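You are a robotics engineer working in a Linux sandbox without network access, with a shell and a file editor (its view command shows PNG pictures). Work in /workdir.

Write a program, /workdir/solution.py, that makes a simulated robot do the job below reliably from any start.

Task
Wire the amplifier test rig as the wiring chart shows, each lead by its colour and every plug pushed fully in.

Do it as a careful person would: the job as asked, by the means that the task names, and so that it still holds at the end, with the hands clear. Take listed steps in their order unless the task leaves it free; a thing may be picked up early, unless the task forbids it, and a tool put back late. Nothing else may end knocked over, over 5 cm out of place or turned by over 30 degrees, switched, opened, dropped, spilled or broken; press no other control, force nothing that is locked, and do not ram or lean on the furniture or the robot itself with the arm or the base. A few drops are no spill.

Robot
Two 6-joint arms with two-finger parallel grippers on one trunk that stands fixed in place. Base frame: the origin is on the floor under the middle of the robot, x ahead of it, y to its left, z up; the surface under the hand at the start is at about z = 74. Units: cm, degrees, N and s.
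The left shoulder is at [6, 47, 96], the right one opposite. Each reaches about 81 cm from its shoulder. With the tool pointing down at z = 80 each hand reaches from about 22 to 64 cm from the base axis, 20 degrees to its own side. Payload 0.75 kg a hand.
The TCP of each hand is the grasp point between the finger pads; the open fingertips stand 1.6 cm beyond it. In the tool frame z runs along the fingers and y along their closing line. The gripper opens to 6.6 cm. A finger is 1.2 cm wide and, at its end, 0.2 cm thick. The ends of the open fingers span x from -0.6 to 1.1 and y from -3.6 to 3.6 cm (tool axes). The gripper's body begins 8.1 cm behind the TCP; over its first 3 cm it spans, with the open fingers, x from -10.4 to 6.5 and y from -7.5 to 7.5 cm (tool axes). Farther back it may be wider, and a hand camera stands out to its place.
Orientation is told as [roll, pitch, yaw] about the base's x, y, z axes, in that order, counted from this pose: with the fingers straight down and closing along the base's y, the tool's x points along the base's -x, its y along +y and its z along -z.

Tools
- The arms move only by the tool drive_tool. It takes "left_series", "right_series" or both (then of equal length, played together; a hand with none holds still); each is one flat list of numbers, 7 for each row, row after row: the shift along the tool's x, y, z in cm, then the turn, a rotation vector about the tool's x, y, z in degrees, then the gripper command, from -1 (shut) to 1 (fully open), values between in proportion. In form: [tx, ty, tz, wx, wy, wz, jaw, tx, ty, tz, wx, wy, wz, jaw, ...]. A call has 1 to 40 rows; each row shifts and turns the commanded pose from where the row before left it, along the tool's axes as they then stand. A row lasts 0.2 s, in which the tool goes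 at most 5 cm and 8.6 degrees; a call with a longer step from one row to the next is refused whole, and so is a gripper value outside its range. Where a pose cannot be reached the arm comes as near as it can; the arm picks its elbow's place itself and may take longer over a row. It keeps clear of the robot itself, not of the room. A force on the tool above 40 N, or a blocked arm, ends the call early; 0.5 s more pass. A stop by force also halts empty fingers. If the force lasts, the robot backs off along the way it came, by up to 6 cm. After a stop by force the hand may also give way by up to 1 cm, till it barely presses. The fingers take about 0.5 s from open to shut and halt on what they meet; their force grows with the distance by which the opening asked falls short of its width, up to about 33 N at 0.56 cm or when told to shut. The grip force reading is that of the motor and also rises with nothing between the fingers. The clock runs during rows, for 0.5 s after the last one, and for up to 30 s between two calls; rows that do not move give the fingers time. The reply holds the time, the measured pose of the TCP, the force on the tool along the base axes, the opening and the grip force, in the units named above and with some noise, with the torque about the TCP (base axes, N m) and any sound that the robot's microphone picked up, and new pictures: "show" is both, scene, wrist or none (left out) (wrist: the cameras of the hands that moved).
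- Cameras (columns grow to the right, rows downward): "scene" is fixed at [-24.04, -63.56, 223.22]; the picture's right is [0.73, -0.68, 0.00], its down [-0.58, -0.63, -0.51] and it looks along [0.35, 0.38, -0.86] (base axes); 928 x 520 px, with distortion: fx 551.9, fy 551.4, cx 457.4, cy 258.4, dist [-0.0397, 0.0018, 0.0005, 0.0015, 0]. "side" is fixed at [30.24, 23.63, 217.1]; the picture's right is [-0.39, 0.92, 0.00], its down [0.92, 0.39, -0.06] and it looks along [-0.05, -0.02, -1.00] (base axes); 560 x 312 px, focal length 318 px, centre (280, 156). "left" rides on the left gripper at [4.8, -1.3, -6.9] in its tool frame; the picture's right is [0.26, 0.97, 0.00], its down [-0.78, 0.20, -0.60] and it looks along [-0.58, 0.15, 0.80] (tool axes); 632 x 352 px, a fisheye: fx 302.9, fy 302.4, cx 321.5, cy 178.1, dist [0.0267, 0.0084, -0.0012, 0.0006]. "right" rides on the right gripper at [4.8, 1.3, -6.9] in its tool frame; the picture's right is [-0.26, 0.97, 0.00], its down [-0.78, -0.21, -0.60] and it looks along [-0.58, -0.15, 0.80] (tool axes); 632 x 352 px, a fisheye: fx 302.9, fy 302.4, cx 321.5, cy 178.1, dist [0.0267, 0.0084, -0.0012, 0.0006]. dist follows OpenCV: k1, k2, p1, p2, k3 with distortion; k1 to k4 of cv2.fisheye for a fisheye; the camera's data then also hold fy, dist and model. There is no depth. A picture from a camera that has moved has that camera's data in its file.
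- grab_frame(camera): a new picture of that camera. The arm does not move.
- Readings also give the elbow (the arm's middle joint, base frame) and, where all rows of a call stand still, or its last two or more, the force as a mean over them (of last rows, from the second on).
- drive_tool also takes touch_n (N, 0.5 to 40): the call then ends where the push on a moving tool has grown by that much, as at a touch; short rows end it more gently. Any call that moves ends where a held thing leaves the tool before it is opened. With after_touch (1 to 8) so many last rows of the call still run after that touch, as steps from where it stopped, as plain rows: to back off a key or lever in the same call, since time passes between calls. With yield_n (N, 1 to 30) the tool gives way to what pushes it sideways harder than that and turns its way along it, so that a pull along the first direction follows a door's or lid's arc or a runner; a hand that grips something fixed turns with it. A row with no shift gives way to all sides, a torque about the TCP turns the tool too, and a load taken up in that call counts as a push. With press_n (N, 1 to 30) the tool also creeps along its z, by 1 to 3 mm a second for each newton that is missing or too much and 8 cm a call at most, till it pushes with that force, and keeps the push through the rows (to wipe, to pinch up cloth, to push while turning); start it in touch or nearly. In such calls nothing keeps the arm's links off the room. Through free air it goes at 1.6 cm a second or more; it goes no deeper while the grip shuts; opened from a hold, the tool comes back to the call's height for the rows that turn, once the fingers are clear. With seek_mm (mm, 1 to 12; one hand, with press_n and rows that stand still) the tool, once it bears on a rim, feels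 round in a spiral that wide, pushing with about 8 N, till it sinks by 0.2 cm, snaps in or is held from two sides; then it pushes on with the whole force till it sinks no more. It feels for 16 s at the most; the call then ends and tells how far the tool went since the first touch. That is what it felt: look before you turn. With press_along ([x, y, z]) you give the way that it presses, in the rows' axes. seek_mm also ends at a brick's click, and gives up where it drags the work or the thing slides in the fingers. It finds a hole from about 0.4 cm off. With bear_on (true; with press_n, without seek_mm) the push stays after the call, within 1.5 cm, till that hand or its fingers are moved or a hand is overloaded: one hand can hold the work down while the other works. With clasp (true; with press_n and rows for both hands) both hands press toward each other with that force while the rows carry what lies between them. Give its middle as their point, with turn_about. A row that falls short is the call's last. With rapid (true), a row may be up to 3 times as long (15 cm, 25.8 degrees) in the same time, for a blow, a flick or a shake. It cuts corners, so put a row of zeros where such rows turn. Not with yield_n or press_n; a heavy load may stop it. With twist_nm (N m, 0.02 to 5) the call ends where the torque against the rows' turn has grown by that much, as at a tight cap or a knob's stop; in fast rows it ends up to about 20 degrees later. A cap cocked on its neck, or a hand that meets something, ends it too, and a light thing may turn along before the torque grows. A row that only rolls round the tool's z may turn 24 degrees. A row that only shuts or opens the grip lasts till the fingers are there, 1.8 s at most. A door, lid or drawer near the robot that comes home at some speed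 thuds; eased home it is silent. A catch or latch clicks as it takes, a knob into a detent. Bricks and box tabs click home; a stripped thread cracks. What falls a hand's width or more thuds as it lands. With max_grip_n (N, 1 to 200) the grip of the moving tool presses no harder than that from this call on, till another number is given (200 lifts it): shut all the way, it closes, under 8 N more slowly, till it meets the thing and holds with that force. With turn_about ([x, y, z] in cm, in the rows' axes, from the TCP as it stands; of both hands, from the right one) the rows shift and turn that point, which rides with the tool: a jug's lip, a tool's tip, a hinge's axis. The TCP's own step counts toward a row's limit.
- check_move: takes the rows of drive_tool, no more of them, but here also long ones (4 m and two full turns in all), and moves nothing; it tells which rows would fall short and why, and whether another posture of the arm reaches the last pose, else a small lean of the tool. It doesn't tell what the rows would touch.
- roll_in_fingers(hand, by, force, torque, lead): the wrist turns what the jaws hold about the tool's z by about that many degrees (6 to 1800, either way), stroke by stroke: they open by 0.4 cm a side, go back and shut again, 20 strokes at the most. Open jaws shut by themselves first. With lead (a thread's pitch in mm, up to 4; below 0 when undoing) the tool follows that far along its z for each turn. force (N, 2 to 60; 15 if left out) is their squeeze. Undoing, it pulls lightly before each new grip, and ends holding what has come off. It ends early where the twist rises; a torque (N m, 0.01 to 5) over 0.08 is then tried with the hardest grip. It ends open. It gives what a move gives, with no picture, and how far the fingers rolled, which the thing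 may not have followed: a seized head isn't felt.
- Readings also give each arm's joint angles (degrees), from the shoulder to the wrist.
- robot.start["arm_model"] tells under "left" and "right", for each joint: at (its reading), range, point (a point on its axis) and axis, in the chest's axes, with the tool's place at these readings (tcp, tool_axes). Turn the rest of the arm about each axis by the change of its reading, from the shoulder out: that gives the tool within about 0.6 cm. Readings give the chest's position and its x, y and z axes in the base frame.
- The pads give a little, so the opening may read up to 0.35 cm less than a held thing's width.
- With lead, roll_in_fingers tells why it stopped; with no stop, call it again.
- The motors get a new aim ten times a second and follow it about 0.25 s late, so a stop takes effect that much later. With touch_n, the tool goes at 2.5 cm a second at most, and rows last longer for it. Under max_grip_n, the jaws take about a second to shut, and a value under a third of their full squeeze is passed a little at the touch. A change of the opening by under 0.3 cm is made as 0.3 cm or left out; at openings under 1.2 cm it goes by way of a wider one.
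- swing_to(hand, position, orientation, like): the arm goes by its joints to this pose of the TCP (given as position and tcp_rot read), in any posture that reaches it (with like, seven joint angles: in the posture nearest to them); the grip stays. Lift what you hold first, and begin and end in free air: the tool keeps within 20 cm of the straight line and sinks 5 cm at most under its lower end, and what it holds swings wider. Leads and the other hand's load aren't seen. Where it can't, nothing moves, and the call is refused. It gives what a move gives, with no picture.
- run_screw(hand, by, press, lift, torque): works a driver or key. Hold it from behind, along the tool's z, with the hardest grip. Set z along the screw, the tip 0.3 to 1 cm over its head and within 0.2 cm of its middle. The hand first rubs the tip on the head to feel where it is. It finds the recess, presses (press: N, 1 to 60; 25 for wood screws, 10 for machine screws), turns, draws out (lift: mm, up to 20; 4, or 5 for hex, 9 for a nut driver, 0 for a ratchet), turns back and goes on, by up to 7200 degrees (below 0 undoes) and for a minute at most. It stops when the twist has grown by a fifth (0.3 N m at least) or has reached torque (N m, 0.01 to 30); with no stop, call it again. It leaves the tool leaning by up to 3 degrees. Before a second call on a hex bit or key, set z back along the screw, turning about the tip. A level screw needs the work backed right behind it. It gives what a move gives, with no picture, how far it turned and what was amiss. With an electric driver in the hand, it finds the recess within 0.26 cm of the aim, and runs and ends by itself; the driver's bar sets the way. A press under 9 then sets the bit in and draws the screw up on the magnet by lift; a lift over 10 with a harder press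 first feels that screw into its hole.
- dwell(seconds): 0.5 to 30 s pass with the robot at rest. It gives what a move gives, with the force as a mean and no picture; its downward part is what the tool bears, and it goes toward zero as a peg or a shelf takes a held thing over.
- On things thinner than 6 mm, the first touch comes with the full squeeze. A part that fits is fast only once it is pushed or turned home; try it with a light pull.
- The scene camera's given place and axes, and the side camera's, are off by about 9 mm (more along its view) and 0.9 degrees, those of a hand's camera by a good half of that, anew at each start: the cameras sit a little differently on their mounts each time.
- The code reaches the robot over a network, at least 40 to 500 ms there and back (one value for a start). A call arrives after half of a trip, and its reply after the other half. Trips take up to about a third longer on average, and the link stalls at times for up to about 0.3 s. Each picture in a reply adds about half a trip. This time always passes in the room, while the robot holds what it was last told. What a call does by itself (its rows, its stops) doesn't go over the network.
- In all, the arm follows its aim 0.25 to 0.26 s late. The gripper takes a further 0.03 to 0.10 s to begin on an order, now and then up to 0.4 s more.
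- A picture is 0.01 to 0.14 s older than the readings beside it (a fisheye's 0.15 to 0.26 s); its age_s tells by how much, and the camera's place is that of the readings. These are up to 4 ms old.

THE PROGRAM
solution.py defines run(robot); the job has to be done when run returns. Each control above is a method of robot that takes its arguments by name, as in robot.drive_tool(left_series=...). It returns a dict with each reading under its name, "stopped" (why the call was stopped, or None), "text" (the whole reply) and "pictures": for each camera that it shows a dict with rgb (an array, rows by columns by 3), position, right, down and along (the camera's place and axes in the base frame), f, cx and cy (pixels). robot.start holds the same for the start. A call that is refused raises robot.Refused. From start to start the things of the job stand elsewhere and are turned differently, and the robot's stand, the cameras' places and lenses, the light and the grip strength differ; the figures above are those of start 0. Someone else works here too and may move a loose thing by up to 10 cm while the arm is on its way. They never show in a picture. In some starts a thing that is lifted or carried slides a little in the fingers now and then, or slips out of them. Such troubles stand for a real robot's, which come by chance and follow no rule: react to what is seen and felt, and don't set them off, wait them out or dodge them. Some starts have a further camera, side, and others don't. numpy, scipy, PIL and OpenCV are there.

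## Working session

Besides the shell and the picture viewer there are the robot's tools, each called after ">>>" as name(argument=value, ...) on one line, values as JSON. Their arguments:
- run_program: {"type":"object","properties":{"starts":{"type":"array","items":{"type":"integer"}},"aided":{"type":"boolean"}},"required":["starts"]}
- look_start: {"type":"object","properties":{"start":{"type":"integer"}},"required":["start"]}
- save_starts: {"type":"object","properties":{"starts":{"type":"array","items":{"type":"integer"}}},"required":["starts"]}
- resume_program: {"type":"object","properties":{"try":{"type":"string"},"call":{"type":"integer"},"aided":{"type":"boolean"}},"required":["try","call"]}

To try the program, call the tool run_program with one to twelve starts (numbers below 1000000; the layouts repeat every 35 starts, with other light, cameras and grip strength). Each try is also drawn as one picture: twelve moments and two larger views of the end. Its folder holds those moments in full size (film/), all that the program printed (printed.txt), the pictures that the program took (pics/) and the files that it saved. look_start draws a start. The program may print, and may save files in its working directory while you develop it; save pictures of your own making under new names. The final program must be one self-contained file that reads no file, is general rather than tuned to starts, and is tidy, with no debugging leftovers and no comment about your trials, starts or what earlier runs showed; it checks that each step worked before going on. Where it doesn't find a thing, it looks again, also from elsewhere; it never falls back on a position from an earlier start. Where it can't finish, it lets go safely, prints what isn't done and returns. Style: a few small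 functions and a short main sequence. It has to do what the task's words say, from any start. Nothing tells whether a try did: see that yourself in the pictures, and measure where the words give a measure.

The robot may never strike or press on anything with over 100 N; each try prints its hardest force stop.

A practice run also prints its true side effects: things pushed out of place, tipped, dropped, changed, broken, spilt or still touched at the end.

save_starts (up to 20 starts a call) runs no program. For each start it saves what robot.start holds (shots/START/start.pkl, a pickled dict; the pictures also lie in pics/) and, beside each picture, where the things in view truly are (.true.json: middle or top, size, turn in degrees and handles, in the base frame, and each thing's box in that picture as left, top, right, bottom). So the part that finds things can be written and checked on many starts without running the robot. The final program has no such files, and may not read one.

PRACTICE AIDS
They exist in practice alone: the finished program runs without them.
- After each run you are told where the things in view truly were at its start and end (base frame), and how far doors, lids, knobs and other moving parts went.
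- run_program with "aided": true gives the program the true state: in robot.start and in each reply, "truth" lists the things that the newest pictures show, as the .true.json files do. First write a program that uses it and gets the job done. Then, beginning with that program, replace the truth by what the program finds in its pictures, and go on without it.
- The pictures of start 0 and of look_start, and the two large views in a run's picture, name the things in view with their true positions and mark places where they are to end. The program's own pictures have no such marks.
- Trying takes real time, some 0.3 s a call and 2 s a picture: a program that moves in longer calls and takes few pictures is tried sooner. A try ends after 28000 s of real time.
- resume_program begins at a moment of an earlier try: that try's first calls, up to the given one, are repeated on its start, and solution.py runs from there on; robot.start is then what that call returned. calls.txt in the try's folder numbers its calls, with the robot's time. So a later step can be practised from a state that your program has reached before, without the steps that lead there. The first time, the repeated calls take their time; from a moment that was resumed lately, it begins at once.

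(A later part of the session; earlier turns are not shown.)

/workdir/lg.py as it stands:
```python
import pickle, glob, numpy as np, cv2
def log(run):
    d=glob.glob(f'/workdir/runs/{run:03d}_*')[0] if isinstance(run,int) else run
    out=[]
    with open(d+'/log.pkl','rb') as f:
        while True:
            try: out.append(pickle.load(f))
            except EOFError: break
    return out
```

```bash
cd /workdir && cat src/40_arms.py src/50_rig.py
```

```text
# ---------------------------------------------------------------- arms

JOINTS = [0, 1, 3, 4, 5, 6]
STIFFNESS = np.array([310, 340, 600, 150, 250, 60]) / np.radians(1)
WRIST_TO_TCP = 18.5


def usual_lag(reach):
    """Where weight and friction leave each joint beside its command, after rising and after falling."""
    return np.radians([[-.25, reach / 70 - 1, -.3, -.5, -.3, -.3], [.25, reach / 24 - .2, .6, .5, .3, .3]])


class Arm:
    """A soft arm. `tool` is the true pose of its TCP: the read joints plus their `offsets`."""

    def __init__(self, robot, side):
        model, chest = robot.start['arm_model'][side], pose(robot.start['chest position'])
        chest[:3, :3] = np.transpose(robot.start['chest axes'])
        self.robot, self.side, self.sign = robot, side, 1 if side == 'left' else -1
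        self.zero, self.limits = np.radians(model['at'])[JOINTS], np.radians(model['range'])[JOINTS]
        self.points = placed(chest, model['point'])[JOINTS]
        self.axes = unit(np.array(model['axis'])[JOINTS] @ chest[:3, :3].T)
        self.rest = chest @ pose(model['tcp'])
        self.rest[:3, :3] = Rotation.from_matrix(chest[:3, :3] @ np.transpose(model['tool_axes'])).as_matrix()
        self.offsets, self.lag, self.trail = np.zeros(6), usual_lag(30), np.zeros(6)
        self.mount, self.other, self.grip, self.jaws = None, None, None, 6.6
        self.adrift, self.braced, self.snapped = True, 0, False
        self.read(robot.start)
        self.command = self.joints

    @property
    def tool(self):
        return self.forward(self.joints + self.offsets)[0]

    def read(self, reply):
        side = self.side
        self.opening, self.picture = reply[side + '_gripper_width'], reply.get('pictures', {}).get(side)
        self.time, self.force = reply['time'], np.array(reply[side + '_ft_force'])
        self.snapped |= 'snap' in (reply.get('heard') or '')
        self.joints = self.solve(hand(reply[side + '_position'], *reply[side + '_tcp_rot']),
                                 np.radians(reply[side + '_joint angles'])[JOINTS])

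    def view(self):
        view = View(self.picture, self.opening)
        view.camera = self.tool @ self.mount
        view.cover_fingers(self.mount)
        return view

    def forward(self, joints):
        """Tool pose and Jacobian at these joint angles."""
        T, axes, points = np.eye(4), [], []
        for axis, point, angle in zip(self.axes, self.points, joints - self.zero):
            axes.append(T[:3, :3] @ axis)
            points.append(placed(T, point))
            step = np.eye(4)
            step[:3, :3] = cv2.Rodrigues(axis * angle)[0]
            step[:3, 3] = point - step[:3, :3] @ point
            T = T @ step
        T = T @ self.rest
        return T, np.c_[np.cross(axes, T[:3, 3] - points), axes].T

    def bearing(self, T):
        return np.degrees(np.arctan2(*(T[:2, 3] - self.points[0, :2])[::-1]))

    def coordinates(self, joints):
        """The tool's position, roll, pitch and yaw; the yaw follows the wrist without wrapping."""
        T, turn = self.forward(joints)[0], np.degrees(joints[0] - joints[5]) * self.axes[0, 2]
        roll, pitch, yaw = Rotation.from_matrix((T @ hand((0, 0, 0)))[:3, :3]).as_euler('xyz', degrees=True)
        return np.r_[T[:3, 3], roll, pitch, turn + wrapped(yaw - turn)]

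    def solve(self, T, joints=None):
        if joints is None:
            bearing, way = self.bearing(T), self.axes[0, 2]
            joints = np.radians([bearing * way, 10, 90, 0, 70, wrapped(bearing - facing(T)) * way])
        weights = np.repeat([1, 20], 3)
        for _ in range(40):
            here, J = self.forward(joints)
            miss, J = difference(T, here) * weights, J * weights[:, None]
            if norm(miss) < 1e-3:
                break
            step = np.linalg.solve(J.T @ J + .05 * np.eye(6), J.T @ miss)
            joints = joints + step * min(1, .3 / abs(step).max())
        return joints

    def reaches(self, T, elbow=35):
        """Whether the arm gets there with its elbow and its wrist still bent."""
        joints = self.solve(T)
        return (norm(difference(T, self.forward(joints)[0])) < .02
                and joints[2] > np.radians(elbow) and joints[4] > np.radians(16) and abs(joints[3]) < np.radians(72)
                and np.all(abs(joints - self.limits.mean(1)) < np.ptp(self.limits, axis=1) / 2 - .05))

    def clears_body(self, T):
        """Whether the robot's own body leaves room for this pose."""
        rows = self.rows(self.solve(shifted(T, x=-.4, z=-.6)) - self.offsets, 4)
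        return 'in reach' in self.robot.check_move(**{self.side + '_series': rows})['text']

    def command_for(self, goal, push):
        """Joint command that brings the tool to rest at the goal, or presses there with the force `push`."""
        joints = self.solve(goal) - self.offsets
        if push is not None:
            return joints - self.trail + self.forward(joints)[1][:3].T @ push / STIFFNESS
        if norm(goal[:3, 3] - self.tool[:3, 3]) > 4:
            self.lag = usual_lag(norm(goal[:2, 3] - self.points[0, :2]))
        joints[3:] = np.where(abs(joints - self.joints) < np.radians(.4), self.joints, joints)[3:]
        here, J = self.forward(joints + self.offsets)
        joints[:3] += np.linalg.lstsq(J[:3, :3], goal[:3, 3] - here[:3, 3], .05)[0]
        way = joints - self.joints
        return joints - np.select([way > 4e-4, way < -4e-4], self.lag, np.clip(self.joints - self.command, *self.lag))

    def learn_lag(self, before):
        lag, way, middle = np.clip(self.trail, *self.lag + [[-.02], [.02]]), self.joints - before, self.lag.mean(0)
        self.lag[0] = np.where((way > 4e-4) & (lag < middle) | (lag < self.lag[0]), lag, self.lag[0])
        self.lag[1] = np.where((way < -4e-4) & (lag > middle) | (lag > self.lag[1]), lag, self.lag[1])

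    def rows(self, command, count, hold=0):
        """Rows that lead straight from the present command to this one."""
        path = np.linspace(self.coordinates(self.command), self.coordinates(command), count + 1)
        poses = [hand(c[:3], *c[3:]) for c in path]
        steps = [difference(inv(a) @ b, np.eye(4)) for a, b in zip(poses, poses[1:])] + [np.zeros(6)] * hold
        return [float(v) for step in steps for v in (*step[:3], *np.degrees(step[3:]), self.jaws / 3.3 - 1)]

    def reset_command(self):
        """After a stop, tell the robot the commanded pose outright, so that later steps count from it."""
        if self.adrift:
            *position, roll, pitch, yaw = map(float, self.coordinates(self.command))
            with suppress(self.robot.Refused):
                self.read(self.robot.swing_to(hand=self.side, position=position, orientation=[roll, pitch, wrapped(yaw)],
                                              like=np.insert(np.degrees(self.command), 2, 0).tolist()))
                self.adrift = False
                note('reset', self.side, np.degrees(self.joints - self.command))

    def go(self, goal, push=None, **options):
        move({self: goal}, {} if push is None else {self: push}, **options)

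    def bear(self, force, boost=(0, 0, 0), **options):
        """Press with this force from where the tool stands; the wrist alone adds `boost`."""
        T, J = self.forward(self.joints)
        torques = J.T @ np.r_[force, np.cross(WRIST_TO_TCP * T[:3, 2], boost)]
        drive({self: self.joints - self.lag.mean(0) + torques / STIFFNESS}, .5, **options)
        note('bear', self.side[0], np.round(force), self.tool[:3, 3], 'F', globals()['force'](self).round())

    def ease(self):
        with suppress(Hitch):
            self.bear((0, 0, 0))

    def set_jaws(self, width):
        self.jaws = width
        try:
            drive({self: self.command}, hold=3)
        except Hitch:
            drive({self: self.command}, hold=3)

    def look(self):
        drive({self: self.command}, hold=0, look=True)

    def holds(self):
        return self.jaws == 0 and .85 < self.opening < 1.15


def drive(commands, speed=4, hold=1, look=False, batch=16):
    """Take the arms to these joint commands together, in calls of `batch` rows."""
    ways = [arm.coordinates(command) - arm.coordinates(arm.command) for arm, command in commands.items()]
    count = int(max(max(norm(way[:3]) / speed, norm(way[3:]) / 6.5) for way in ways)) + 1
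    series = {arm.side + '_series': arm.rows(command, count, hold + look) for arm, command in commands.items()}
    first, total = next(iter(commands)), count + hold + look
    for rows in np.array_split(np.arange(7 * total).reshape(-1, 7), -(-total // batch)):
        try:
            reply = first.robot.drive_tool(show='wrist' if look and rows[-1, 0] == 7 * total - 7 else 'none',
                                           **{key: numbers[rows[0, 0]:rows[-1, -1] + 1] for key, numbers in series.items()})
        except first.robot.Refused:
            reply = dict(first.robot.dwell(seconds=.5), stopped='refused')
        short = 'out of reach' in reply['text']
        for arm in (first, first.other):
            arm.read(reply)
            eased = arm.braced and arm.force[2] < 5
            if reply['stopped'] or (short if arm in commands else eased):
                note('adrift', arm.side, arm.braced, arm.force)
                arm.command, arm.adrift, arm.braced = arm.joints, True, 0
            if arm in commands:
                arm.braced = 0
        if reply['stopped'] or short:
            raise Hitch('the arm was stopped')
    for arm, command in commands.items():
        arm.command = command


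def move(goals, pushes=(), speed=4, **options):
    """Take the tools to these true poses: through free air, or on the same way with `pushes` (N)."""
    pushes, before = dict(pushes), {arm: arm.joints for arm in goals}
    drive({arm: arm.command_for(goal, pushes.get(arm)) for arm, goal in goals.items()}, speed, **options)
    for arm in goals:
        note('move', arm.side[0], arm.coordinates(arm.joints + arm.offsets).round(1), 'err', difference(arm.tool, goals[arm]) * DEG, 'w', arm.opening, 'F', force(arm).round(), 'lag', np.degrees(arm.joints - arm.command).round(1), 'v', speed, 'P' * (arm in pushes))
        if arm not in pushes:
            arm.trail = arm.joints - arm.command
            if speed < 1:
                arm.learn_lag(before[arm])


def rise(*arms, height=13):
    """Lift the hands that are lower than that over the table."""
    low = {arm: shifted(arm.tool, z=TABLE + height - arm.tool[2, 3]) for arm in arms if arm.tool[2, 3] < TABLE + height - 1.5}
    if low:
        move(low, speed=2.5)
    for arm in arms:
        arm.reset_command()


def first_lean(arm, make, leans, elbow=35):
    """The first of the leans with which the arm reaches the pose `make(*lean)`."""
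    for lean in leans:
        T = make(*lean)
        if arm.reaches(T, elbow) and (T[0, 3] > 32 or arm.clears_body(T)):
            return lean
    raise Hitch('a place is out of reach')


# ---------------------------------------------------------------- finding the rig

OFFSET_SPREAD = np.radians([.9, .4, .4, 2, 1.5, 1.5])
# Place before the rig and roll, pitch and yaw of the left hand; the right hand mirrors them.
SURVEY = [((-11, 22, 23), 0, -15, 0), ((-10, 26, 19), 0, -10, 35), ((-11, 21, 18), 0, -10, -45),
          ((-15, 17, 12), -15, -25, 0), ((-15, 45, 16), 0, -15, -60), ((-9, 32, 13), 10, -20, 0)]


class Bench:
    """The two arms, the rig's pose and the colour that sits in each socket."""

    def __init__(self, robot):
        self.arms = left, right = Arm(robot, 'left'), Arm(robot, 'right')
        left.other, right.other = right, left
        self.rig, self.home, self.plugged = pose((49, 0, TABLE)), None, {}


def mirrored(arm, position, roll=0, pitch=0, yaw=0):
    return hand(np.multiply(position, (1, arm.sign, 1)), roll * arm.sign, pitch, yaw * arm.sign)


def find_mounts(arms):
    """Find each camera's true place on its hand from the outline of the open fingers."""
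    fits = {arm: [] for arm in arms}
    for spot in ((27, 42, 98), (24, 30, 92), (27, 55, 94), (22, 36, 88)):
        move({arm: mirrored(arm, spot, pitch=5) for arm in arms}, look=True)
        for arm in arms:
            camera = pose(arm.picture['position'])
            camera[:3, :3] = np.transpose([arm.picture[axis] for axis in ('right', 'down', 'along')])
            fits[arm].append(fit_model(View(arm.picture, arm.opening), finger_edges(arm.opening),
                                       inv(camera) @ arm.tool, (1.8, 1.8, 1.8), (.7, .7, .7, .4, .4, .4)))
            arm.mount = inv(max(fits[arm], key=share).to_camera)
            note('mount', arm.side, share(fits[arm][-1]), arm.mount[:3, 3])
        if all(max(map(share, fits[arm])) > .62 for arm in arms):
            return


def fit_rig(view, guess, span, spread):
    yaws = np.linspace(-6, 6, 5) if span[1] > 5 else (0,)
    fit = fit_model(view, RIG_EDGES, inv(view.camera) @ guess, span, spread, yaws)
    note('rigfit', span, fit.score, share(fit), difference(view.camera @ fit.to_camera, guess) * DEG)
    least_share, least_score = (.2, 25) if span[1] > 2 else (.08, 15)
    return fit if share(fit) > least_share and fit.score > least_score else None


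def calibrate(bench, sightings):
    """Find the joint offsets and the rig's pose that explain all sightings (arm, joints, fit)."""
    slack = np.diag(np.repeat([.07, np.radians(.15)], 3) ** 2)
    weights = [inv(np.linalg.cholesky(inv(fit.certainty + 1e-2 * np.eye(6)) + slack)) for *_, fit in sightings]

    def misfit(x):
        bench.rig, terms = pose(x[:3], yaw=x[3]), [[(x[2] - TABLE) / .03]]
        for arm, offsets in zip(bench.arms, x[4:].reshape(2, 6)):
            arm.offsets = offsets * OFFSET_SPREAD
        for weight, (arm, joints, fit) in zip(weights, sightings):
            seen = arm.forward(joints + arm.offsets)[0] @ arm.mount @ fit.to_camera
            terms.append(weight @ difference(inv(seen) @ bench.rig @ fit.pivot, fit.pivot))
        return np.concatenate(terms + [x[4:]])

    guess = np.r_[bench.rig[:3, 3], heading(bench.rig), *(arm.offsets / OFFSET_SPREAD for arm in bench.arms)]
    misfit(least_squares(misfit, guess, loss='soft_l1', f_scale=2, ftol=1e-5, max_nfev=30).x)
    note('calib', bench.rig[:3, 3], heading(bench.rig), *(np.degrees(a.offsets) for a in bench.arms), 'cost', norm(misfit(np.r_[bench.rig[:3, 3], heading(bench.rig), *(arm.offsets / OFFSET_SPREAD for arm in bench.arms)])) ** 2)


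def survey(bench):
    """Look at the rig from several sides, which also shows each arm's joint offsets."""
    rise(*bench.arms)
    find_mounts(bench.arms)
    sightings = []
    for tried, (spot, *angles) in enumerate(SURVEY * 2, 1):
        spot = spot if sightings else (*spot[:2], 23)
        move({arm: bench.rig @ mirrored(arm, spot, *angles) for arm in bench.arms}, look=True)
        for arm in bench.arms:
            known = sum(seer is arm for seer, *_ in sightings)
            fit = (known and fit_rig(arm.view(), bench.rig, (2.5, 2.5, 1), (2, 2, 2, 4, 4, 4))
                   or fit_rig(arm.view(), bench.rig, (10, 16, 2), (8, 8, 3, 4, 4, 6)))
            if fit:
                sightings.append((arm, arm.joints, fit))
                calibrate(bench, sightings)
        if tried >= len(SURVEY) and all(sum(seer is arm for seer, *_ in sightings) > 3 for arm in bench.arms):
            bench.home = bench.rig
            return
    raise Hitch('the rig was not found')


def sight_rig(bench, arm, span=1.5):
    """The rig's pose as this arm's newest picture shows it."""
    view = arm.view()
    fit = fit_rig(view, bench.rig, (span, span, 0), (span, span, .2, .25, .25, span))
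    if not fit:
        raise Hitch('the rig is not in sight')
    bench.rig = level(view.camera @ fit.to_camera @ fit.pivot, TABLE) @ pose(-fit.pivot[:3, 3] * (1, 1, 0))
    return view.camera @ fit.to_camera


def close_up(bench, arm):
    """The rig's pose by a new picture from where the hand stands; if that shows too little, as last seen."""
    arm.look()
    with suppress(Hitch):
        return sight_rig(bench, arm)
    return bench.rig


def locate_rig(bench, arm):
    """Look at the rig from above its front, and from further places if need be."""
    rise(*bench.arms)
    arm.jaws = 6.6
    for spot in ((-3, 24, 18), (-11, 26, 23), (4, 16, 24), (-6, 42, 24)):
        arm.go(bench.rig @ mirrored(arm, spot), look=True)
        for span in (2.5, 12):
            with suppress(Hitch):
                return sight_rig(bench, arm, span)
    raise Hitch('the rig is lost from sight')


def park(*arms):
    rise(*arms)
    move({arm: mirrored(arm, (34, 45, 94), pitch=5) for arm in arms})


# ---------------------------------------------------------------- moving and holding the rig

def finger_at(rig, position, pitch, roll):
    """A tool pose at a place in the rig's frame, leaning back and then sideways."""
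    return rig @ pose(position, roll=roll) @ hand((0, 0, 0), pitch=pitch)


def ends_of(rig):
    return placed(rig, [(0, 35, 0), (0, -35, 0)])[:, 0]


def contact(bench, arm, out):
    """The tool's pose in the rig's frame with the shut fingers at the back (out = 1) or front of an end unit."""
    def touch(pitch):
        spot = (12, 33.3, 8) if out > 0 else (-.9, 34, 7.6)
        return finger_at(np.eye(4), np.multiply(spot, (1, arm.sign, 1)), pitch, -20 * arm.sign * (out > 0))

    pitches = (-25, -15) if out > 0 else (-28, -20, -10)
    return touch(*first_lean(arm, lambda pitch: bench.rig @ pose((out, 0, 0)) @ touch(pitch), product(pitches)))


def with_ends(rig, left, right):
    """The rig with the fronts of its ends at these x."""
    return pose(((left + right) / 2, rig[1, 3], TABLE), yaw=np.degrees((right - left) / 70))


def shove(bench, arms, out, goal):
    """Slide the rig to the goal with fingers at the back (out = 1) or front of these arms' end units."""
    def poses(rig, gap=0, up=0):
        return {arm: rig @ pose((gap * out, 0, up)) @ touch for arm, touch in contacts.items()}

    park(*bench.arms)
    contacts, start = {arm: contact(bench, arm, out) for arm in arms}, bench.rig
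    for arm in arms:
        arm.jaws = 0
    over_top, clear, speed, push = (-1.2, 1.3, .7, (-5.5, 0, 0)) if out > 0 else (2.2, 2.2, .3, (7, 0, 3))
    for gap, up in ((over_top, 6), (clear, 2.6), (clear, 0)):
        move(poses(start, gap, up))
    move(poses(start, clear - .9), speed=.5)
    with suppress(Hitch):
        for rig in (start, goal):
            move(poses(rig), dict.fromkeys(arms, push), speed=speed, batch=8)
    note('shoved', *(force(arm).round() for arm in arms))
    ways = [arm.tool[0, 3] - poses(start)[arm][0, 3] if arm in arms else 0 for arm in bench.arms]
    bench.rig = with_ends(start, *ends_of(start) + ways)
    move(poses(bench.rig, clear), speed=1.5)
    move(poses(bench.rig, clear - .3, 6))


def slide_rig(bench, wanted, short=2):
    """Bring the fronts of the rig's ends to these x, or at most `short` nearer, looking after each shove."""
    for _ in range(8):
        ends = ends_of(bench.rig)
        out = 1 if max(ends - wanted) > 2 else -1
        excess = (ends - wanted) * out
        note('slide miss', ends - wanted, bench.rig[1, 3])
        if max(excess) <= (2 if out > 0 else short):
            return
        arms = list(compress(bench.arms, excess > 1))
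        with suppress(Hitch):
            shove(bench, arms, out, with_ends(bench.rig, *np.where(excess > 1, wanted, ends)))
        locate_rig(bench, arms[0])
    raise Hitch('the rig could not be moved')


def hook_over(bench, arm, socket):
    """Lay the shut fingers on the rig's back edge, as near to the socket as the arm reaches."""
    def hook(y, back, gap=0, z=6.5):
        return finger_at(bench.rig, (back + 1.5 + gap, y, z), -17, -33 * arm.sign)

    spots = [(y, back) for left, right, _, back, _ in UNITS[1:-1] for y in np.linspace(right + 1, left - 1, 9) - arm.sign * .5
             if (y - SOCKETS[socket]) * arm.sign > 8]
    y, back = first_lean(arm, hook, sorted(spots, key=lambda spot: spot[0] * arm.sign), elbow=62)
    if norm((arm.tool - hook(y, back))[:3, 3] * (1, .5, 1)) > 1.6:
        rise(arm)
        arm.jaws = 0
        arm.go(shifted(hook(y, back, -1, 13), y=5 * arm.sign))
        arm.go(shifted(hook(y, back, .5, 9), y=arm.sign), speed=2)
        arm.go(hook(y, back, .3), speed=1)
    return hook(y, back)


def brace(bench, arm, socket, more=0):
    """Hold the rig down and toward the robot: the harder the farther from the socket, as the force reading allows."""
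    hook = hook_over(bench, arm, socket)
    lever = abs(placed(inv(bench.rig), hook[:3, 3])[1] - SOCKETS[socket])
    way, most = np.array([-.7, 0, -1]), max(np.clip(.75 * lever, 14, 26), arm.braced + more)
    for push in np.arange(max(10, arm.braced + 4), most + 1, 4):
        if arm.braced and norm(arm.force) > 27:
            break
        try:
            arm.bear(push * way)
        except Hitch:
            arm.bear((push - 5) * way)
            arm.braced = push - 5
            break
        arm.braced = push
    note('brace', lever, placed(inv(bench.rig), arm.tool[:3, 3]) - placed(inv(bench.rig), hook[:3, 3]), force(arm).round(), np.degrees(arm.joints[2:5]).round(), arm.braced)
```

```bash
cd /workdir && cat src/10_geometry.py src/20_edges.py src/30_plugs.py
```

```text
"""Wire the amplifier test rig with two soft arms and their hand cameras.

The rig stands loose and slides before a plug goes home. It is therefore slid to where one hand
can hold it from behind while the other presses the plugs in, and is then put back.
Poses are 4 x 4 matrices, in cm. Rig frame: origin on the table under the middle of the front
faces, x into the sockets, z up. Plug frame: origin at the body's rear shoulder, x to the pin.
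"""
from collections import namedtuple
from contextlib import suppress
from itertools import compress, product

import cv2
import numpy as np
from numpy.linalg import inv, norm
from scipy.optimize import least_squares
from scipy.spatial.transform import Rotation

TABLE = 74.0
TIME_LIMIT = 1500
SOCKET_Z = 4.24
SOCKETS = {'supply -': 31.72, 'supply +': 27.31, '10A': 17.99, 'COM': 13.98, 'DC +': 6.55, 'DC -': 2.97,
           'IN': -1.24, 'SPK +': -5.42, 'SPK -': -9.02, 'OUT': -17.22, 'speaker +': -27.48,
           'speaker -': -31.48}
CHART = {'yellow': ('COM', 'DC +'), 'red': ('10A', 'supply +'), 'black': ('supply -', 'DC -'),
         'green': ('OUT', 'IN'), 'blue': ('speaker +', 'SPK +'), 'white': ('speaker -', 'SPK -')}
# Left side, right side, top, back and colour of each unit on the rig's board.
UNITS = [(35.5, 23.53, 8.16, 10.56, (150, 145, 128)), (20.74, 11.21, 6.18, 10.72, (45, 43, 42)),
         (8.7, -11.19, 6.18, 9.84, (45, 43, 42)), (-13.7, -20.67, 6.14, 10.0, (150, 145, 128)),
         (-23.52, -35.4, 8.14, 10.7, (135, 100, 55))]


class Hitch(Exception):
    """A step that went wrong."""


# ---------------------------------------------------------------- geometry

def unit(v):
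    return v / (norm(v, axis=-1, keepdims=True) + 1e-12)


def pose(position=(0, 0, 0), roll=0, pitch=0, yaw=0):
    T = np.eye(4)
    T[:3, :3] = Rotation.from_euler('xyz', [roll, pitch, yaw], degrees=True).as_matrix()
    T[:3, 3] = position
    return T


def hand(position, roll=0, pitch=0, yaw=0):
    """A tool pose, with the angles counted from fingers straight down."""
    return pose(position, roll, pitch, yaw) @ np.diag([-1., 1, -1, 1])


def heading(T):
    return np.degrees(np.arctan2(T[1, 0], T[0, 0]))


def facing(tool):
    """The yaw of a tool that points roughly down."""
    return heading(tool @ pose(yaw=90)) - 90


def shifted(T, x=0, y=0, z=0):
    return pose((x, y, z)) @ T


def placed(T, points):
    return np.asarray(points, float) @ T[:3, :3].T + T[:3, 3]


def nudged(T, step):
    """T shifted by step[:3] and turned about its own origin by the rotation vector step[3:]."""
    T = T.copy()
    T[:3, :3] = cv2.Rodrigues(step[3:])[0] @ T[:3, :3]
    T[:3, 3] += step[:3]
    return T


def difference(A, B):
    """The step that takes B to A."""
    return np.r_[A[:3, 3] - B[:3, 3], Rotation.from_matrix(A[:3, :3] @ B[:3, :3].T).as_rotvec()]


def level(T, height):
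    """T laid flat at that height."""
    return pose((*T[:2, 3], height), yaw=heading(T))


def wrapped(angle):
    return (angle + 180) % 360 - 180


def grid(*axes):
    return np.stack(np.meshgrid(*axes, indexing='ij'), -1)


# ---------------------------------------------------------------- pictures and edge models

def tones(rgb):
    """Log brightness and two log colour differences: their changes do not depend on the light."""
    mix = np.array([[1 / 3, 1 / 3, 1 / 3], [1, 0, -1], [.5, -1, .5]], np.float32)
    return np.log(np.asarray(rgb, np.float32) + 25) @ mix.T


def sample(image, uv):
    maps = uv.astype(np.float32).reshape(-1, uv.shape[-2], 2)
    return cv2.remap(image, maps, None, cv2.INTER_LINEAR).reshape(*uv.shape[:-1], -1)


class View:
    """A hand camera's picture; `free` marks the pixels that the fingers do not cover."""

    def __init__(self, picture, opening):
        self.lens, self.opening = picture, opening
        self.tones = tones(picture['rgb'])
        self.free = np.pad(np.ones(np.subtract(self.tones.shape[:2], 8), np.float32), 4)

    def pixels(self, points):
        """Fisheye projection of points given in the camera's frame."""
        radius = np.hypot(points[..., 0], points[..., 1]) + 1e-9
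        angle, k = np.arctan2(radius, points[..., 2]), self.lens['dist']
        scale = angle * np.polyval([*k[::-1], 1], angle * angle) / radius
        return (points[..., :2] * scale[..., None] * (self.lens['f'], self.lens['fy'])
                + (self.lens['cx'], self.lens['cy']))

    def slopes(self, blur):
        smooth = cv2.GaussianBlur(self.tones, (0, 0), blur)
        return [cv2.Sobel(smooth, -1, *axis, scale=1 / 8) * self.free[..., None]
                for axis in ((1, 0), (0, 1))]

    def cover(self, corners):
        """Mark the convex body with these corners (camera frame) as hiding what lies behind it."""
        mixes = np.concatenate([corners * s + corners[:, None] * (1 - s) for s in (0, .25, .5)])
        outline = cv2.convexHull(self.pixels(mixes.reshape(-1, 3)).astype(np.int32))
        cv2.fillPoly(self.free, [outline], 0)
        cv2.polylines(self.free, [outline], True, 0, 5)

    def cover_fingers(self, mount):
        tip = [(-.17, 0, 1.6), (.78, 0, 1.6), (.78, .2, 1.6)]
        waist = [(-1.3, .3, -1.3), (1, .4, -2.4), (1.6, 1.9, -2.5)]
        root = [(-4.4, 2, -15), (-1.3, 1, -8.4), (1, 3.9, -3.8), (2.5, 3.1, -4.9), (-6, 4.5, -7.4)]
        for side in (1, -1):
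            for part in (tip + waist, waist + root):
                self.cover(placed(inv(mount), np.add(part, (0, self.opening / 2, 0)) * (1, side, 1)))


def line(a, b, outward, change=(0, 0, 0), spacing=.4):
    """Edge samples: point, tangent, outward direction, change of tones outward (0: unknown)."""
    a, b = np.array(a, float), np.array(b, float)
    count = max(2, int(norm(b - a) / spacing))
    return [[a + (b - a) * (i + .5) / count, unit(b - a), outward, change] for i in range(count)]


def ring(y, radius, change, count=20):
    spokes = [np.array([0, np.cos(a), np.sin(a)]) for a in np.arange(count) * 2 * np.pi / count]
    return [[(-.05, y, SOCKET_Z) + radius * s, np.cross((1, 0, 0), s), s, change] for s in spokes]


def rig_edges():
    mat, wood, table, rim = tones([(100, 108, 116), (125, 97, 58), (190, 180, 165), (150, 146, 132)])
    red, black, dark, lid, board = tones([(150, 30, 30), (33, 32, 30), (45, 43, 42), (68, 65, 63), (40, 90, 170)])
    edges = line((-.9, 37.55, 1.06), (-.9, -37.55, 1.06), (-1, 0, 0), wood - mat, .6)
    edges += line((-1.22, 38, 0), (-1.22, -38, 0), (-1, 0, -1), table - wood, .6)
    edges += line((.96, 7.77, 6.31), (.96, -10.23, 6.31), (-1, 0, 0), lid - board, .6)
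    for side, y in ((1, 7.77), (-1, -10.23)):
        edges += line((-.9, 37.55 * side, 1.06), (3, 37.55 * side, 1.06), (0, side, 0), wood - mat)
        edges += line((.96, y, 6.31), (6, y, 6.31), (0, side, 0), lid - board)
    for left, right, top, back, colour in UNITS:
        edges += line((0, left, 1.06), (0, right, 1.06), (-1, 0, -1), mat - tones(colour))
        edges += line((0, left, top), (0, right, top), (1, 0, 1), tones(np.multiply(colour, 1.5)) - tones(colour))
        edges += line((back, left, top), (back, right, top), (1, 0, 0), spacing=.6)
        for side, y in ((1, left), (-1, right)):
            edges += line((0, y, 1.06), (0, y, top), (0, side, 0), spacing=.3)
            edges += line((0, y, top), (back, y, top), (0, side, 0), spacing=.8)
    for name, y in SOCKETS.items():
        if name in ('IN', 'OUT'):
            edges += ring(y, .23, (1, 0, 0), 10)
        if name[-1] in '+A':
            edges += ring(y, .68, rim - red)
        elif -12 < y < 20:
            edges += ring(y, .92, dark - rim)
        elif name != 'OUT':
            edges += ring(y, .69, rim - black)
    return np.array(edges)


def finger_edges(opening):
    edges = []
    for side in (1, -1):
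        corners = [(-1.476, .354, -2), (-.173, 0, 1.59), (.776, 0, 1.6), (.776, .203, 1.6), (1.31, 1.319, -1)]
        corners = np.add(corners, (0, opening / 2, 0)) * (1, side, 1)
        for i, outward in ((0, (-1, -side, 0)), (1, (0, -side, 1)), (3, (1, side, 1))):
            edges += line(corners[i], corners[i + 1], outward, (1, 0, 0), .09)
    return np.array(edges)


RIG_EDGES = rig_edges()
Fit = namedtuple('Fit', 'score matched visible to_camera pivot certainty')


def project_edges(view, edges, to_camera):
    """Pixels and picture normals of edge samples."""
    uv, along, outward = (view.pixels(placed(to_camera, edges[:, 0] + offset))
                          for offset in (0, .01 * edges[:, 1], .01 * edges[:, 2]))
    normal = unit(along - uv)[:, ::-1] * (1, -1)
    return uv, normal * np.sign(((outward - uv) * normal).sum(1, keepdims=True))


def edge_response(slopes, uv, normal, change):
    """Contrast across each edge sample at the pixels uv, and its likeness (0..1) to that edge."""
    gx, gy = sample(slopes[0], uv), sample(slopes[1], uv)
    across = gx * normal[:, None, :1] + gy * normal[:, None, 1:]
    size = np.sqrt((gx ** 2 + gy ** 2).sum(-1)) + 1e-9
    contrast = np.where(change.any(1)[:, None], (across * unit(change)[:, None]).sum(-1), norm(across, axis=-1))
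    return contrast, np.clip(contrast / size, 0, 1) ** 4 * size / (size + .02)


def edge_offsets(slopes, uv, normal, change, reach):
    """Distance along the normal to the best matching picture edge, and that match's quality."""
    steps = np.arange(-reach - 1, reach + 1.01, .5)
    contrast, like = edge_response(slopes, uv[:, None] + steps[:, None] * normal[:, None], normal, change)
    before, here, after = contrast[:, :-2], contrast[:, 1:-1], contrast[:, 2:]
    merit = ((here > before) & (here >= after) & (here > .012)) * like[:, 1:-1]
    best = np.arange(len(uv)), (merit * np.exp(-.5 * (steps[1:-1] / reach) ** 2)).argmax(1)
    bend = np.minimum(before[best] - 2 * here[best] + after[best], -1e-9)
    offset = steps[1:-1][best[1]] + np.clip((before[best] - after[best]) / bend, -1, 1) / 4
    return offset, np.where(merit[best] > .3, merit[best], 0)


def refine(view, slopes, edges, to_camera, guess, spread, pivot, reaches=(9, 6, 4, 3, 2, 2)):
    """Slide a model onto the picture's edges, held near the guess (both: model to camera)."""
    pivot = pose(pivot)
    prior = 1 / np.r_[spread[:3], np.radians(spread[3:])] ** 2
    for reach in reaches:
        uv, normal = project_edges(view, edges, to_camera)
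        offset, quality = edge_offsets(slopes, uv, normal, edges[:, 3], reach)
        pull = np.stack([((view.pixels(placed(to_camera, edges[:, 0] + 1e-3 * e)) - uv) * normal).sum(1)
                         for e in np.eye(3)], 1) / 1e-3
        J = np.c_[pull, np.cross(edges[:, 0] - pivot[:3, 3], pull)]
        drift, step = difference(inv(guess) @ to_camera @ pivot, pivot), np.zeros(6)
        for tolerance in (1, .6, .35, .35):
            weight = quality / (1 + ((offset - J @ step) / (reach * tolerance)) ** 2) ** 2
            certainty = J.T @ (J * weight[:, None]) / 4
            step = np.linalg.solve(certainty + np.diag(prior), J.T @ (weight * offset) / 4 - prior * drift)
        to_camera = to_camera @ nudged(pivot, step) @ inv(pivot)
    score = weight.sum() - prior @ (drift + step) ** 2 / 2
    return Fit(score, weight, sample(view.free, uv)[:, 0], to_camera, pivot, certainty)


def share(fit):
    """How much of the model's visible edges was found in the picture."""
    return fit.matched.sum() / max(fit.visible.sum(), 60)


def fit_model(view, edges, guess, span, spread, yaws=(0,)):
    """The model's best fit within shifts of `span` round the guess."""
    distance = norm(placed(guess, edges[:, 0]), axis=1)
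    edges, cell = edges[distance < distance.min() + 30], np.percentile(distance, 15) / 60
    shifts = grid(*[np.linspace(-s, s, 2 * round(s / cell / k) + 1) * (s > cell * k / 2)
                    for s, k in zip(span, (1, 1, 2))]).reshape(-1, 3)
    coarse, few, trials = view.slopes(3), edges[::1 + len(edges) // 250], []
    for yaw in yaws:
        turned = guess @ pose(yaw=yaw)
        normal = project_edges(view, few, turned)[1]
        merit = np.concatenate([
            edge_response(coarse, view.pixels(placed(turned, few[:, :1] + part)), normal, few[:, 3])[1].sum(0)
            for part in np.array_split(shifts, 1 + len(shifts) // 500)])
        for _ in range(6):
            best = merit.argmax()
            trials.append((merit[best], turned @ pose(shifts[best])))
            merit[norm(shifts - shifts[best], axis=1) < 3.1 * cell] = -1
    fine = view.slopes(1)
    starts = [guess] + [T for _, T in sorted(trials, key=lambda t: -t[0])[:7]]
    pivot = placed(inv(guess), (0, 0, 12))
    return max((refine(view, fine, edges, T, guess, spread, pivot) for T in starts), key=lambda fit: fit.score)


# ---------------------------------------------------------------- finding plugs

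PIXEL, RADIUS = .1, .55
# Tones of each lead and of a gilt pin against the table top.
LOOKS = {'black': (-.95, -.04, .02), 'red': (-.58, .8, .4), 'yellow': (-.27, .92, -.33),
         'green': (-.53, -.13, -.41), 'blue': (-.45, -.8, .06), 'white': (.18, -.03, 0), 'pin': (-.3, .25, -.08)}
Plug = namedtuple('Plug', 'score colour pose under')


def patch(xs, ys):
    """Points that fill the range xs at the distances ys on both sides of a plug's axis."""
    return grid(np.arange(xs[0], xs[1] + .01, .15), np.r_[ys, np.negative(ys)]).reshape(-1, 2)


BODY, TAIL, PIN = patch((.08, 2.7), (.1, .3, .45)), patch((-1.2, -.15), (.05,)), patch((3, 4.1), (.05,))
BESIDE, JAWS = patch((0, 2.7), (.7, .9, 1.1)), patch((.3, 2.1), (.85, 1.1, 1.35))
ENDS = np.r_[patch((2.85, 3.5), (.3, .45)), patch((-.75, -.15), (.5, .65)), patch((4.6, 5), (.1,))]
BANDS = [patch((x, x + .2), (.1, .3)) for x in np.arange(-1, 4.2, .15)]
CABLE, BEYOND = patch((-3.2, -2.6), (0,)), patch((5.3, 5.9), (0,))


def likeness(contrast, colour):
    """How much (0..1) each pixel's contrast with the table is that of the colour."""
    weights = (1, 1.5, 2) if colour in ('black', 'white') else (.35, 1, 1.5)
    look, contrast = np.multiply(LOOKS[colour], weights), contrast * weights
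    if colour == 'white':
        contrast[..., 0] = cv2.morphologyEx(cv2.GaussianBlur(contrast[..., 0], (0, 0), 1), cv2.MORPH_TOPHAT,
                                            cv2.getStructuringElement(cv2.MORPH_ELLIPSE, (17, 17))) * .8
    along = contrast @ unit(look)
    across = norm(contrast - along[..., None] * unit(look), axis=-1)
    return (np.clip(along / norm(look) * 2.5 - .8, 0, 1)
            * np.clip(2 - across / (.05 + .25 * np.abs(along)), 0, 1)).astype(np.float32)


def table_contrast(view, corner, size):
    """The picture redrawn at the height of a lying plug's axis, as contrast with the table round about."""
    axes = [c + np.arange(0, s, PIXEL) for c, s in zip(corner, size)]
    points = placed(inv(view.camera), grid(*axes, [TABLE + RADIUS])[:, :, 0])
    uv = view.pixels(points)
    image, seen = sample(view.tones, uv), (sample(view.free, uv)[..., 0] > .9) & (norm(points, axis=-1) < 48)
    sparse = np.pad(np.where(seen[..., None], image, np.inf)[3::6, 3::6], ((5, 5), (5, 5), (0, 0)), 'edge')
    windows = np.lib.stride_tricks.sliding_window_view(sparse, (11, 11), (0, 1))
    ranked = np.sort(windows.reshape(*windows.shape[:3], -1))
    rank = (np.isfinite(ranked).sum(-1) * (.6, .5, .5)).astype(int)
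    table = np.nan_to_num(np.take_along_axis(ranked, rank[..., None], -1)[..., 0], posinf=0)
    return (image - cv2.resize(table.astype(np.float32), image.shape[1::-1])) * seen[..., None], seen


def spoke(eye, turn):
    """The direction square to a plug's axis that is `turn` away from the eye."""
    angle = np.arctan2(eye[2], eye[1]) + turn
    return np.array([0, np.cos(angle), np.sin(angle)])


def flanks(eye, x0, r0, x1, r1, change=(0, 0, 0), spacing=.2):
    """The two sides of a plug's part, which has the radius r0 at x0 and r1 at x1."""
    outs = [spoke(eye, side * np.arccos(r0 / np.hypot(*eye[1:]))) for side in (1, -1)]
    return [line((x0, 0, 0) + r0 * out, (x1, 0, 0) + r1 * out, out, change, spacing) for out in outs]


def rim(eye, x, radius, turns, change=(0, 0, 0)):
    spokes = [spoke(eye, turn) for turn in turns]
    return [[(x, 0, 0) + radius * s, np.cross((1, 0, 0), s), (1, 0, 0), change] for s in spokes]


def plug_edges(eye, change):
    """A lying plug's outline as seen from `eye`, in parts: two sides, the front, two pin sides, the tail."""
    turns = np.array([-1.1, -.9, -.7, -.5, .5, .7, .9, 1.1]) + np.pi * (eye[0] > 2.7)
    return [*flanks(eye, 0, .56, 2.7, .56, change), rim(eye, 2.7, .56, turns, change),
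            *flanks(eye, 3.1, .2, 4.11, .2), sum(flanks(eye, -1, .22, -.15, .37, change), [])]


def held_edges(eye):
    """The outline of a plug between the fingers."""
    arc = np.linspace(-1, 1, 15)
    return np.concatenate([
        rim(eye, 2.68, .55, arc), rim(eye, 0, .55, arc), rim(eye, -.82, .26, arc[::2]), rim(eye, 4.28, .1, arc[::3]),
        *flanks(eye, .1, .57, 2.6, .57, spacing=.3), *flanks(eye, -.77, .26, -.1, .37, spacing=.12),
        *flanks(eye, 3.6, .2, 4.2, .2, spacing=.15)])


def seen_grip(arm):
    """The tool's pose in the held plug's frame by the newest picture: the plug may have slid or tilted."""
    view, guess = View(arm.picture, arm.opening), inv(arm.grip @ arm.mount)
    slopes, edges = view.slopes(1), held_edges(inv(guess)[:3, 3])
    starts = [guess @ pose((1.3 + x, 0, z), pitch=pitch) @ pose((-1.3, 0, 0))
              for x, z, pitch in product(np.linspace(-.5, .5, 5), (0, .35), range(-20, 21, 10))]
    fits = (refine(view, slopes, edges, T, guess, (.4, .1, .3, .1, 12, 2), (1.3, 0, 0), (4, 3, 2)) for T in starts)
    return inv(arm.mount @ max(fits, key=lambda fit: fit.score).to_camera)


def fit_plug(view, slopes, colour, guess, spread):
    """The plug's pose near the guess, and how well each part of its outline shows."""
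    to_camera = inv(view.camera) @ guess
    parts = plug_edges(inv(to_camera)[:3, 3], np.negative(LOOKS[colour]))
    reach = max(2, 55 / norm(to_camera[:3, 3]))
    fit = refine(view, slopes, np.concatenate(parts), to_camera, to_camera, spread, (1.35, 0, 0), (2 * reach, reach, reach))
    shown = [part.mean() for part in np.split(fit.matched, np.cumsum([len(part) for part in parts])[:-1])]
    return view.camera @ fit.to_camera, np.array(shown)


def coverage(image, points, poses):
    """An image's mean over a plug's points, for plugs with their middles and headings at `poses`."""
    c, s = np.cos(np.radians(poses[:, 2:])), np.sin(np.radians(poses[:, 2:]))
    x, y = points[:, 0] - 1.35, points[:, 1]
    uv = np.stack([poses[:, 1:2] + s * x + c * y, poses[:, :1] + c * x - s * y], -1) / PIXEL
    return sample(image.astype(np.float32, copy=False), uv).mean((1, 2))


def plug_shapes(own, pin):
    """Score, middle and heading of each plug-shaped patch in the images of lead and pin colour."""
    def best_of(poses):
        poses = poses.reshape(-1, 3)
        merit = sum(weight * coverage(image, points, poses) for weight, image, points in (
            (1, own, BODY), (.3, own, TAIL), (.3, pin, PIN), (-.7, own, BESIDE), (-.5, own, ENDS),
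            (.15, widened, CABLE), (-.15, widened, BEYOND)))
        return merit.max() / 1.7, poses[merit.argmax()]

    widened = cv2.dilate(own, cv2.getStructuringElement(cv2.MORPH_ELLIPSE, (11, 11)))
    blobs = cv2.GaussianBlur(own, (0, 0), 4) - cv2.GaussianBlur(own, (0, 0), 14)
    peaks = np.argwhere((blobs > .25) & (blobs == cv2.dilate(blobs, np.ones((11, 11)))))
    coarse, fine = np.linspace(-.75, .75, 7), np.linspace(-.2, .2, 5)
    for peak in sorted(peaks, key=lambda p: -blobs[tuple(p)])[:25]:
        _, rough = best_of(grid(coarse, coarse, np.arange(0, 360, 12)) + (*peak * PIXEL, 0))
        yield best_of(grid(fine, fine, np.arange(-9, 10, 3)) + rough)


def lead_across(looks, colour, at):
    """The colour of another lead that lies across the plug at this place, if any. Bare pins look white."""
    across = {other: max(coverage(looks[other], band, at[None])[0] for band in BANDS)
              for other in CHART if other not in (colour, 'white')}
    return max(across, key=across.get) if max(across.values()) > .35 else None


def find_plugs(view, colour, middle, reach, least=.5):
    """Plugs of this colour lying on the table within `reach` of `middle`, the freest first."""
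    corner = np.subtract(middle[:2], reach + 4)
    contrast, seen = table_contrast(view, corner, (2 * reach + 8,) * 2)
    slopes, clutter, plugs = view.slopes(.8), norm(contrast, axis=-1) > .3, []
    looks = {name: likeness(contrast, name) for name in LOOKS}
    own, pin = looks[colour], looks['pin'] if colour != 'green' else np.clip(abs(contrast[..., 0]) * 5, 0, 1)
    pin = pin * (1 - own) if colour in ('yellow', 'green') else pin
    for score, at in plug_shapes(own, pin):
        visible, body, tip, crowded = (coverage(image, points, at[None])[0] for image, points in (
            (seen, np.r_[BODY, PIN]), (own, BODY), (pin, PIN), (clutter, JAWS)))
        if score > least and visible > .9 and body > 1.2 * least and tip > .35:
            guess = pose((*corner + at[:2], TABLE + RADIUS), yaw=at[2]) @ pose((-1.35, 0, 0))
            plug, shown = fit_plug(view, slopes, colour, guess, (.3, .3, .01, .1, .1, 8))
            note('cand', colour, plug[:2, 3], heading(plug), 'score', score, body, tip, crowded, shown)
            if shown.mean() > .15:
                plugs.append(Plug(score + shown.mean() - 2 * crowded, colour, level(plug, TABLE + RADIUS),
                                  lead_across(looks, colour, at)))
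    plugs.sort(key=lambda plug: -plug.score)
    middles = [placed(plug.pose, (1.35, 0, 0)) for plug in plugs]
    return [plug for i, plug in enumerate(plugs) if all(norm(middles[i] - better) > 1 for better in middles[:i])]
```

```bash
cd /workdir && cat fm.py pv.py | head -60; ls runs | tail; ls runs/048* | head -30
```

```text
"""fm.py RUN 'start:idx ...' cols scale: film frames"""
import cv2,glob,sys; from mont import mont
ims=[];lab=[];k=float(sys.argv[4]) if len(sys.argv)>4 else 1
for it in sys.argv[2].split():
    n,i=map(int,it.split(':')); F=sorted(glob.glob(f'/workdir/runs/{sys.argv[1]}_start{n}/film/*')); ims.append(cv2.resize(cv2.imread(F[i]),None,fx=k,fy=k,interpolation=cv2.INTER_AREA)); lab.append(f'{n}:'+F[i].split('/')[-1][:-4])
mont(ims,int(sys.argv[3]),'v/a.png',lab)
"""pv.py RUN 'start:call start:call ...' [cols] [scale]: hand pictures, turned upright"""
from lg import *; from mont import *
import sys
ims=[];lab=[];C={}
k=float(sys.argv[4]) if len(sys.argv)>4 else 1
for it in sys.argv[2].split():
    n,i=map(int,it.split(':'))
    if n not in C: C={n:log(f'runs/{sys.argv[1]}_start{n}')}
    for s,p in C[n][i][2].get('pictures',{}).items():
        a=p['rgb'][...,::-1] if s in('scene','side') else p['rgb'][::-1,::-1,::-1]
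        ims.append(cv2.resize(np.clip((a/255.)**.75*255,0,255).astype(np.uint8),None,fx=k,fy=k,interpolation=cv2.INTER_AREA)); lab.append(f'{n}:{i} {s}')
mont(ims,int(sys.argv[3]) if len(sys.argv)>3 else 2,'v/a.png',lab)
048_start104
048_start75
048_start76
048_start82
048_start83
048_start86
048_start93
048_start97
048_start98
048_start99
runs/048_start101:
calls.txt
film
film.png
log.pkl
notes.txt
pics
printed.txt
solution.py
times.txt

runs/048_start102:
calls.txt
film
film.png
log.pkl
notes.txt
pics
printed.txt
solution.py
times.txt

runs/048_start104:
calls.txt
film
film.png
log.pkl
notes.txt
pics
printed.txt
```

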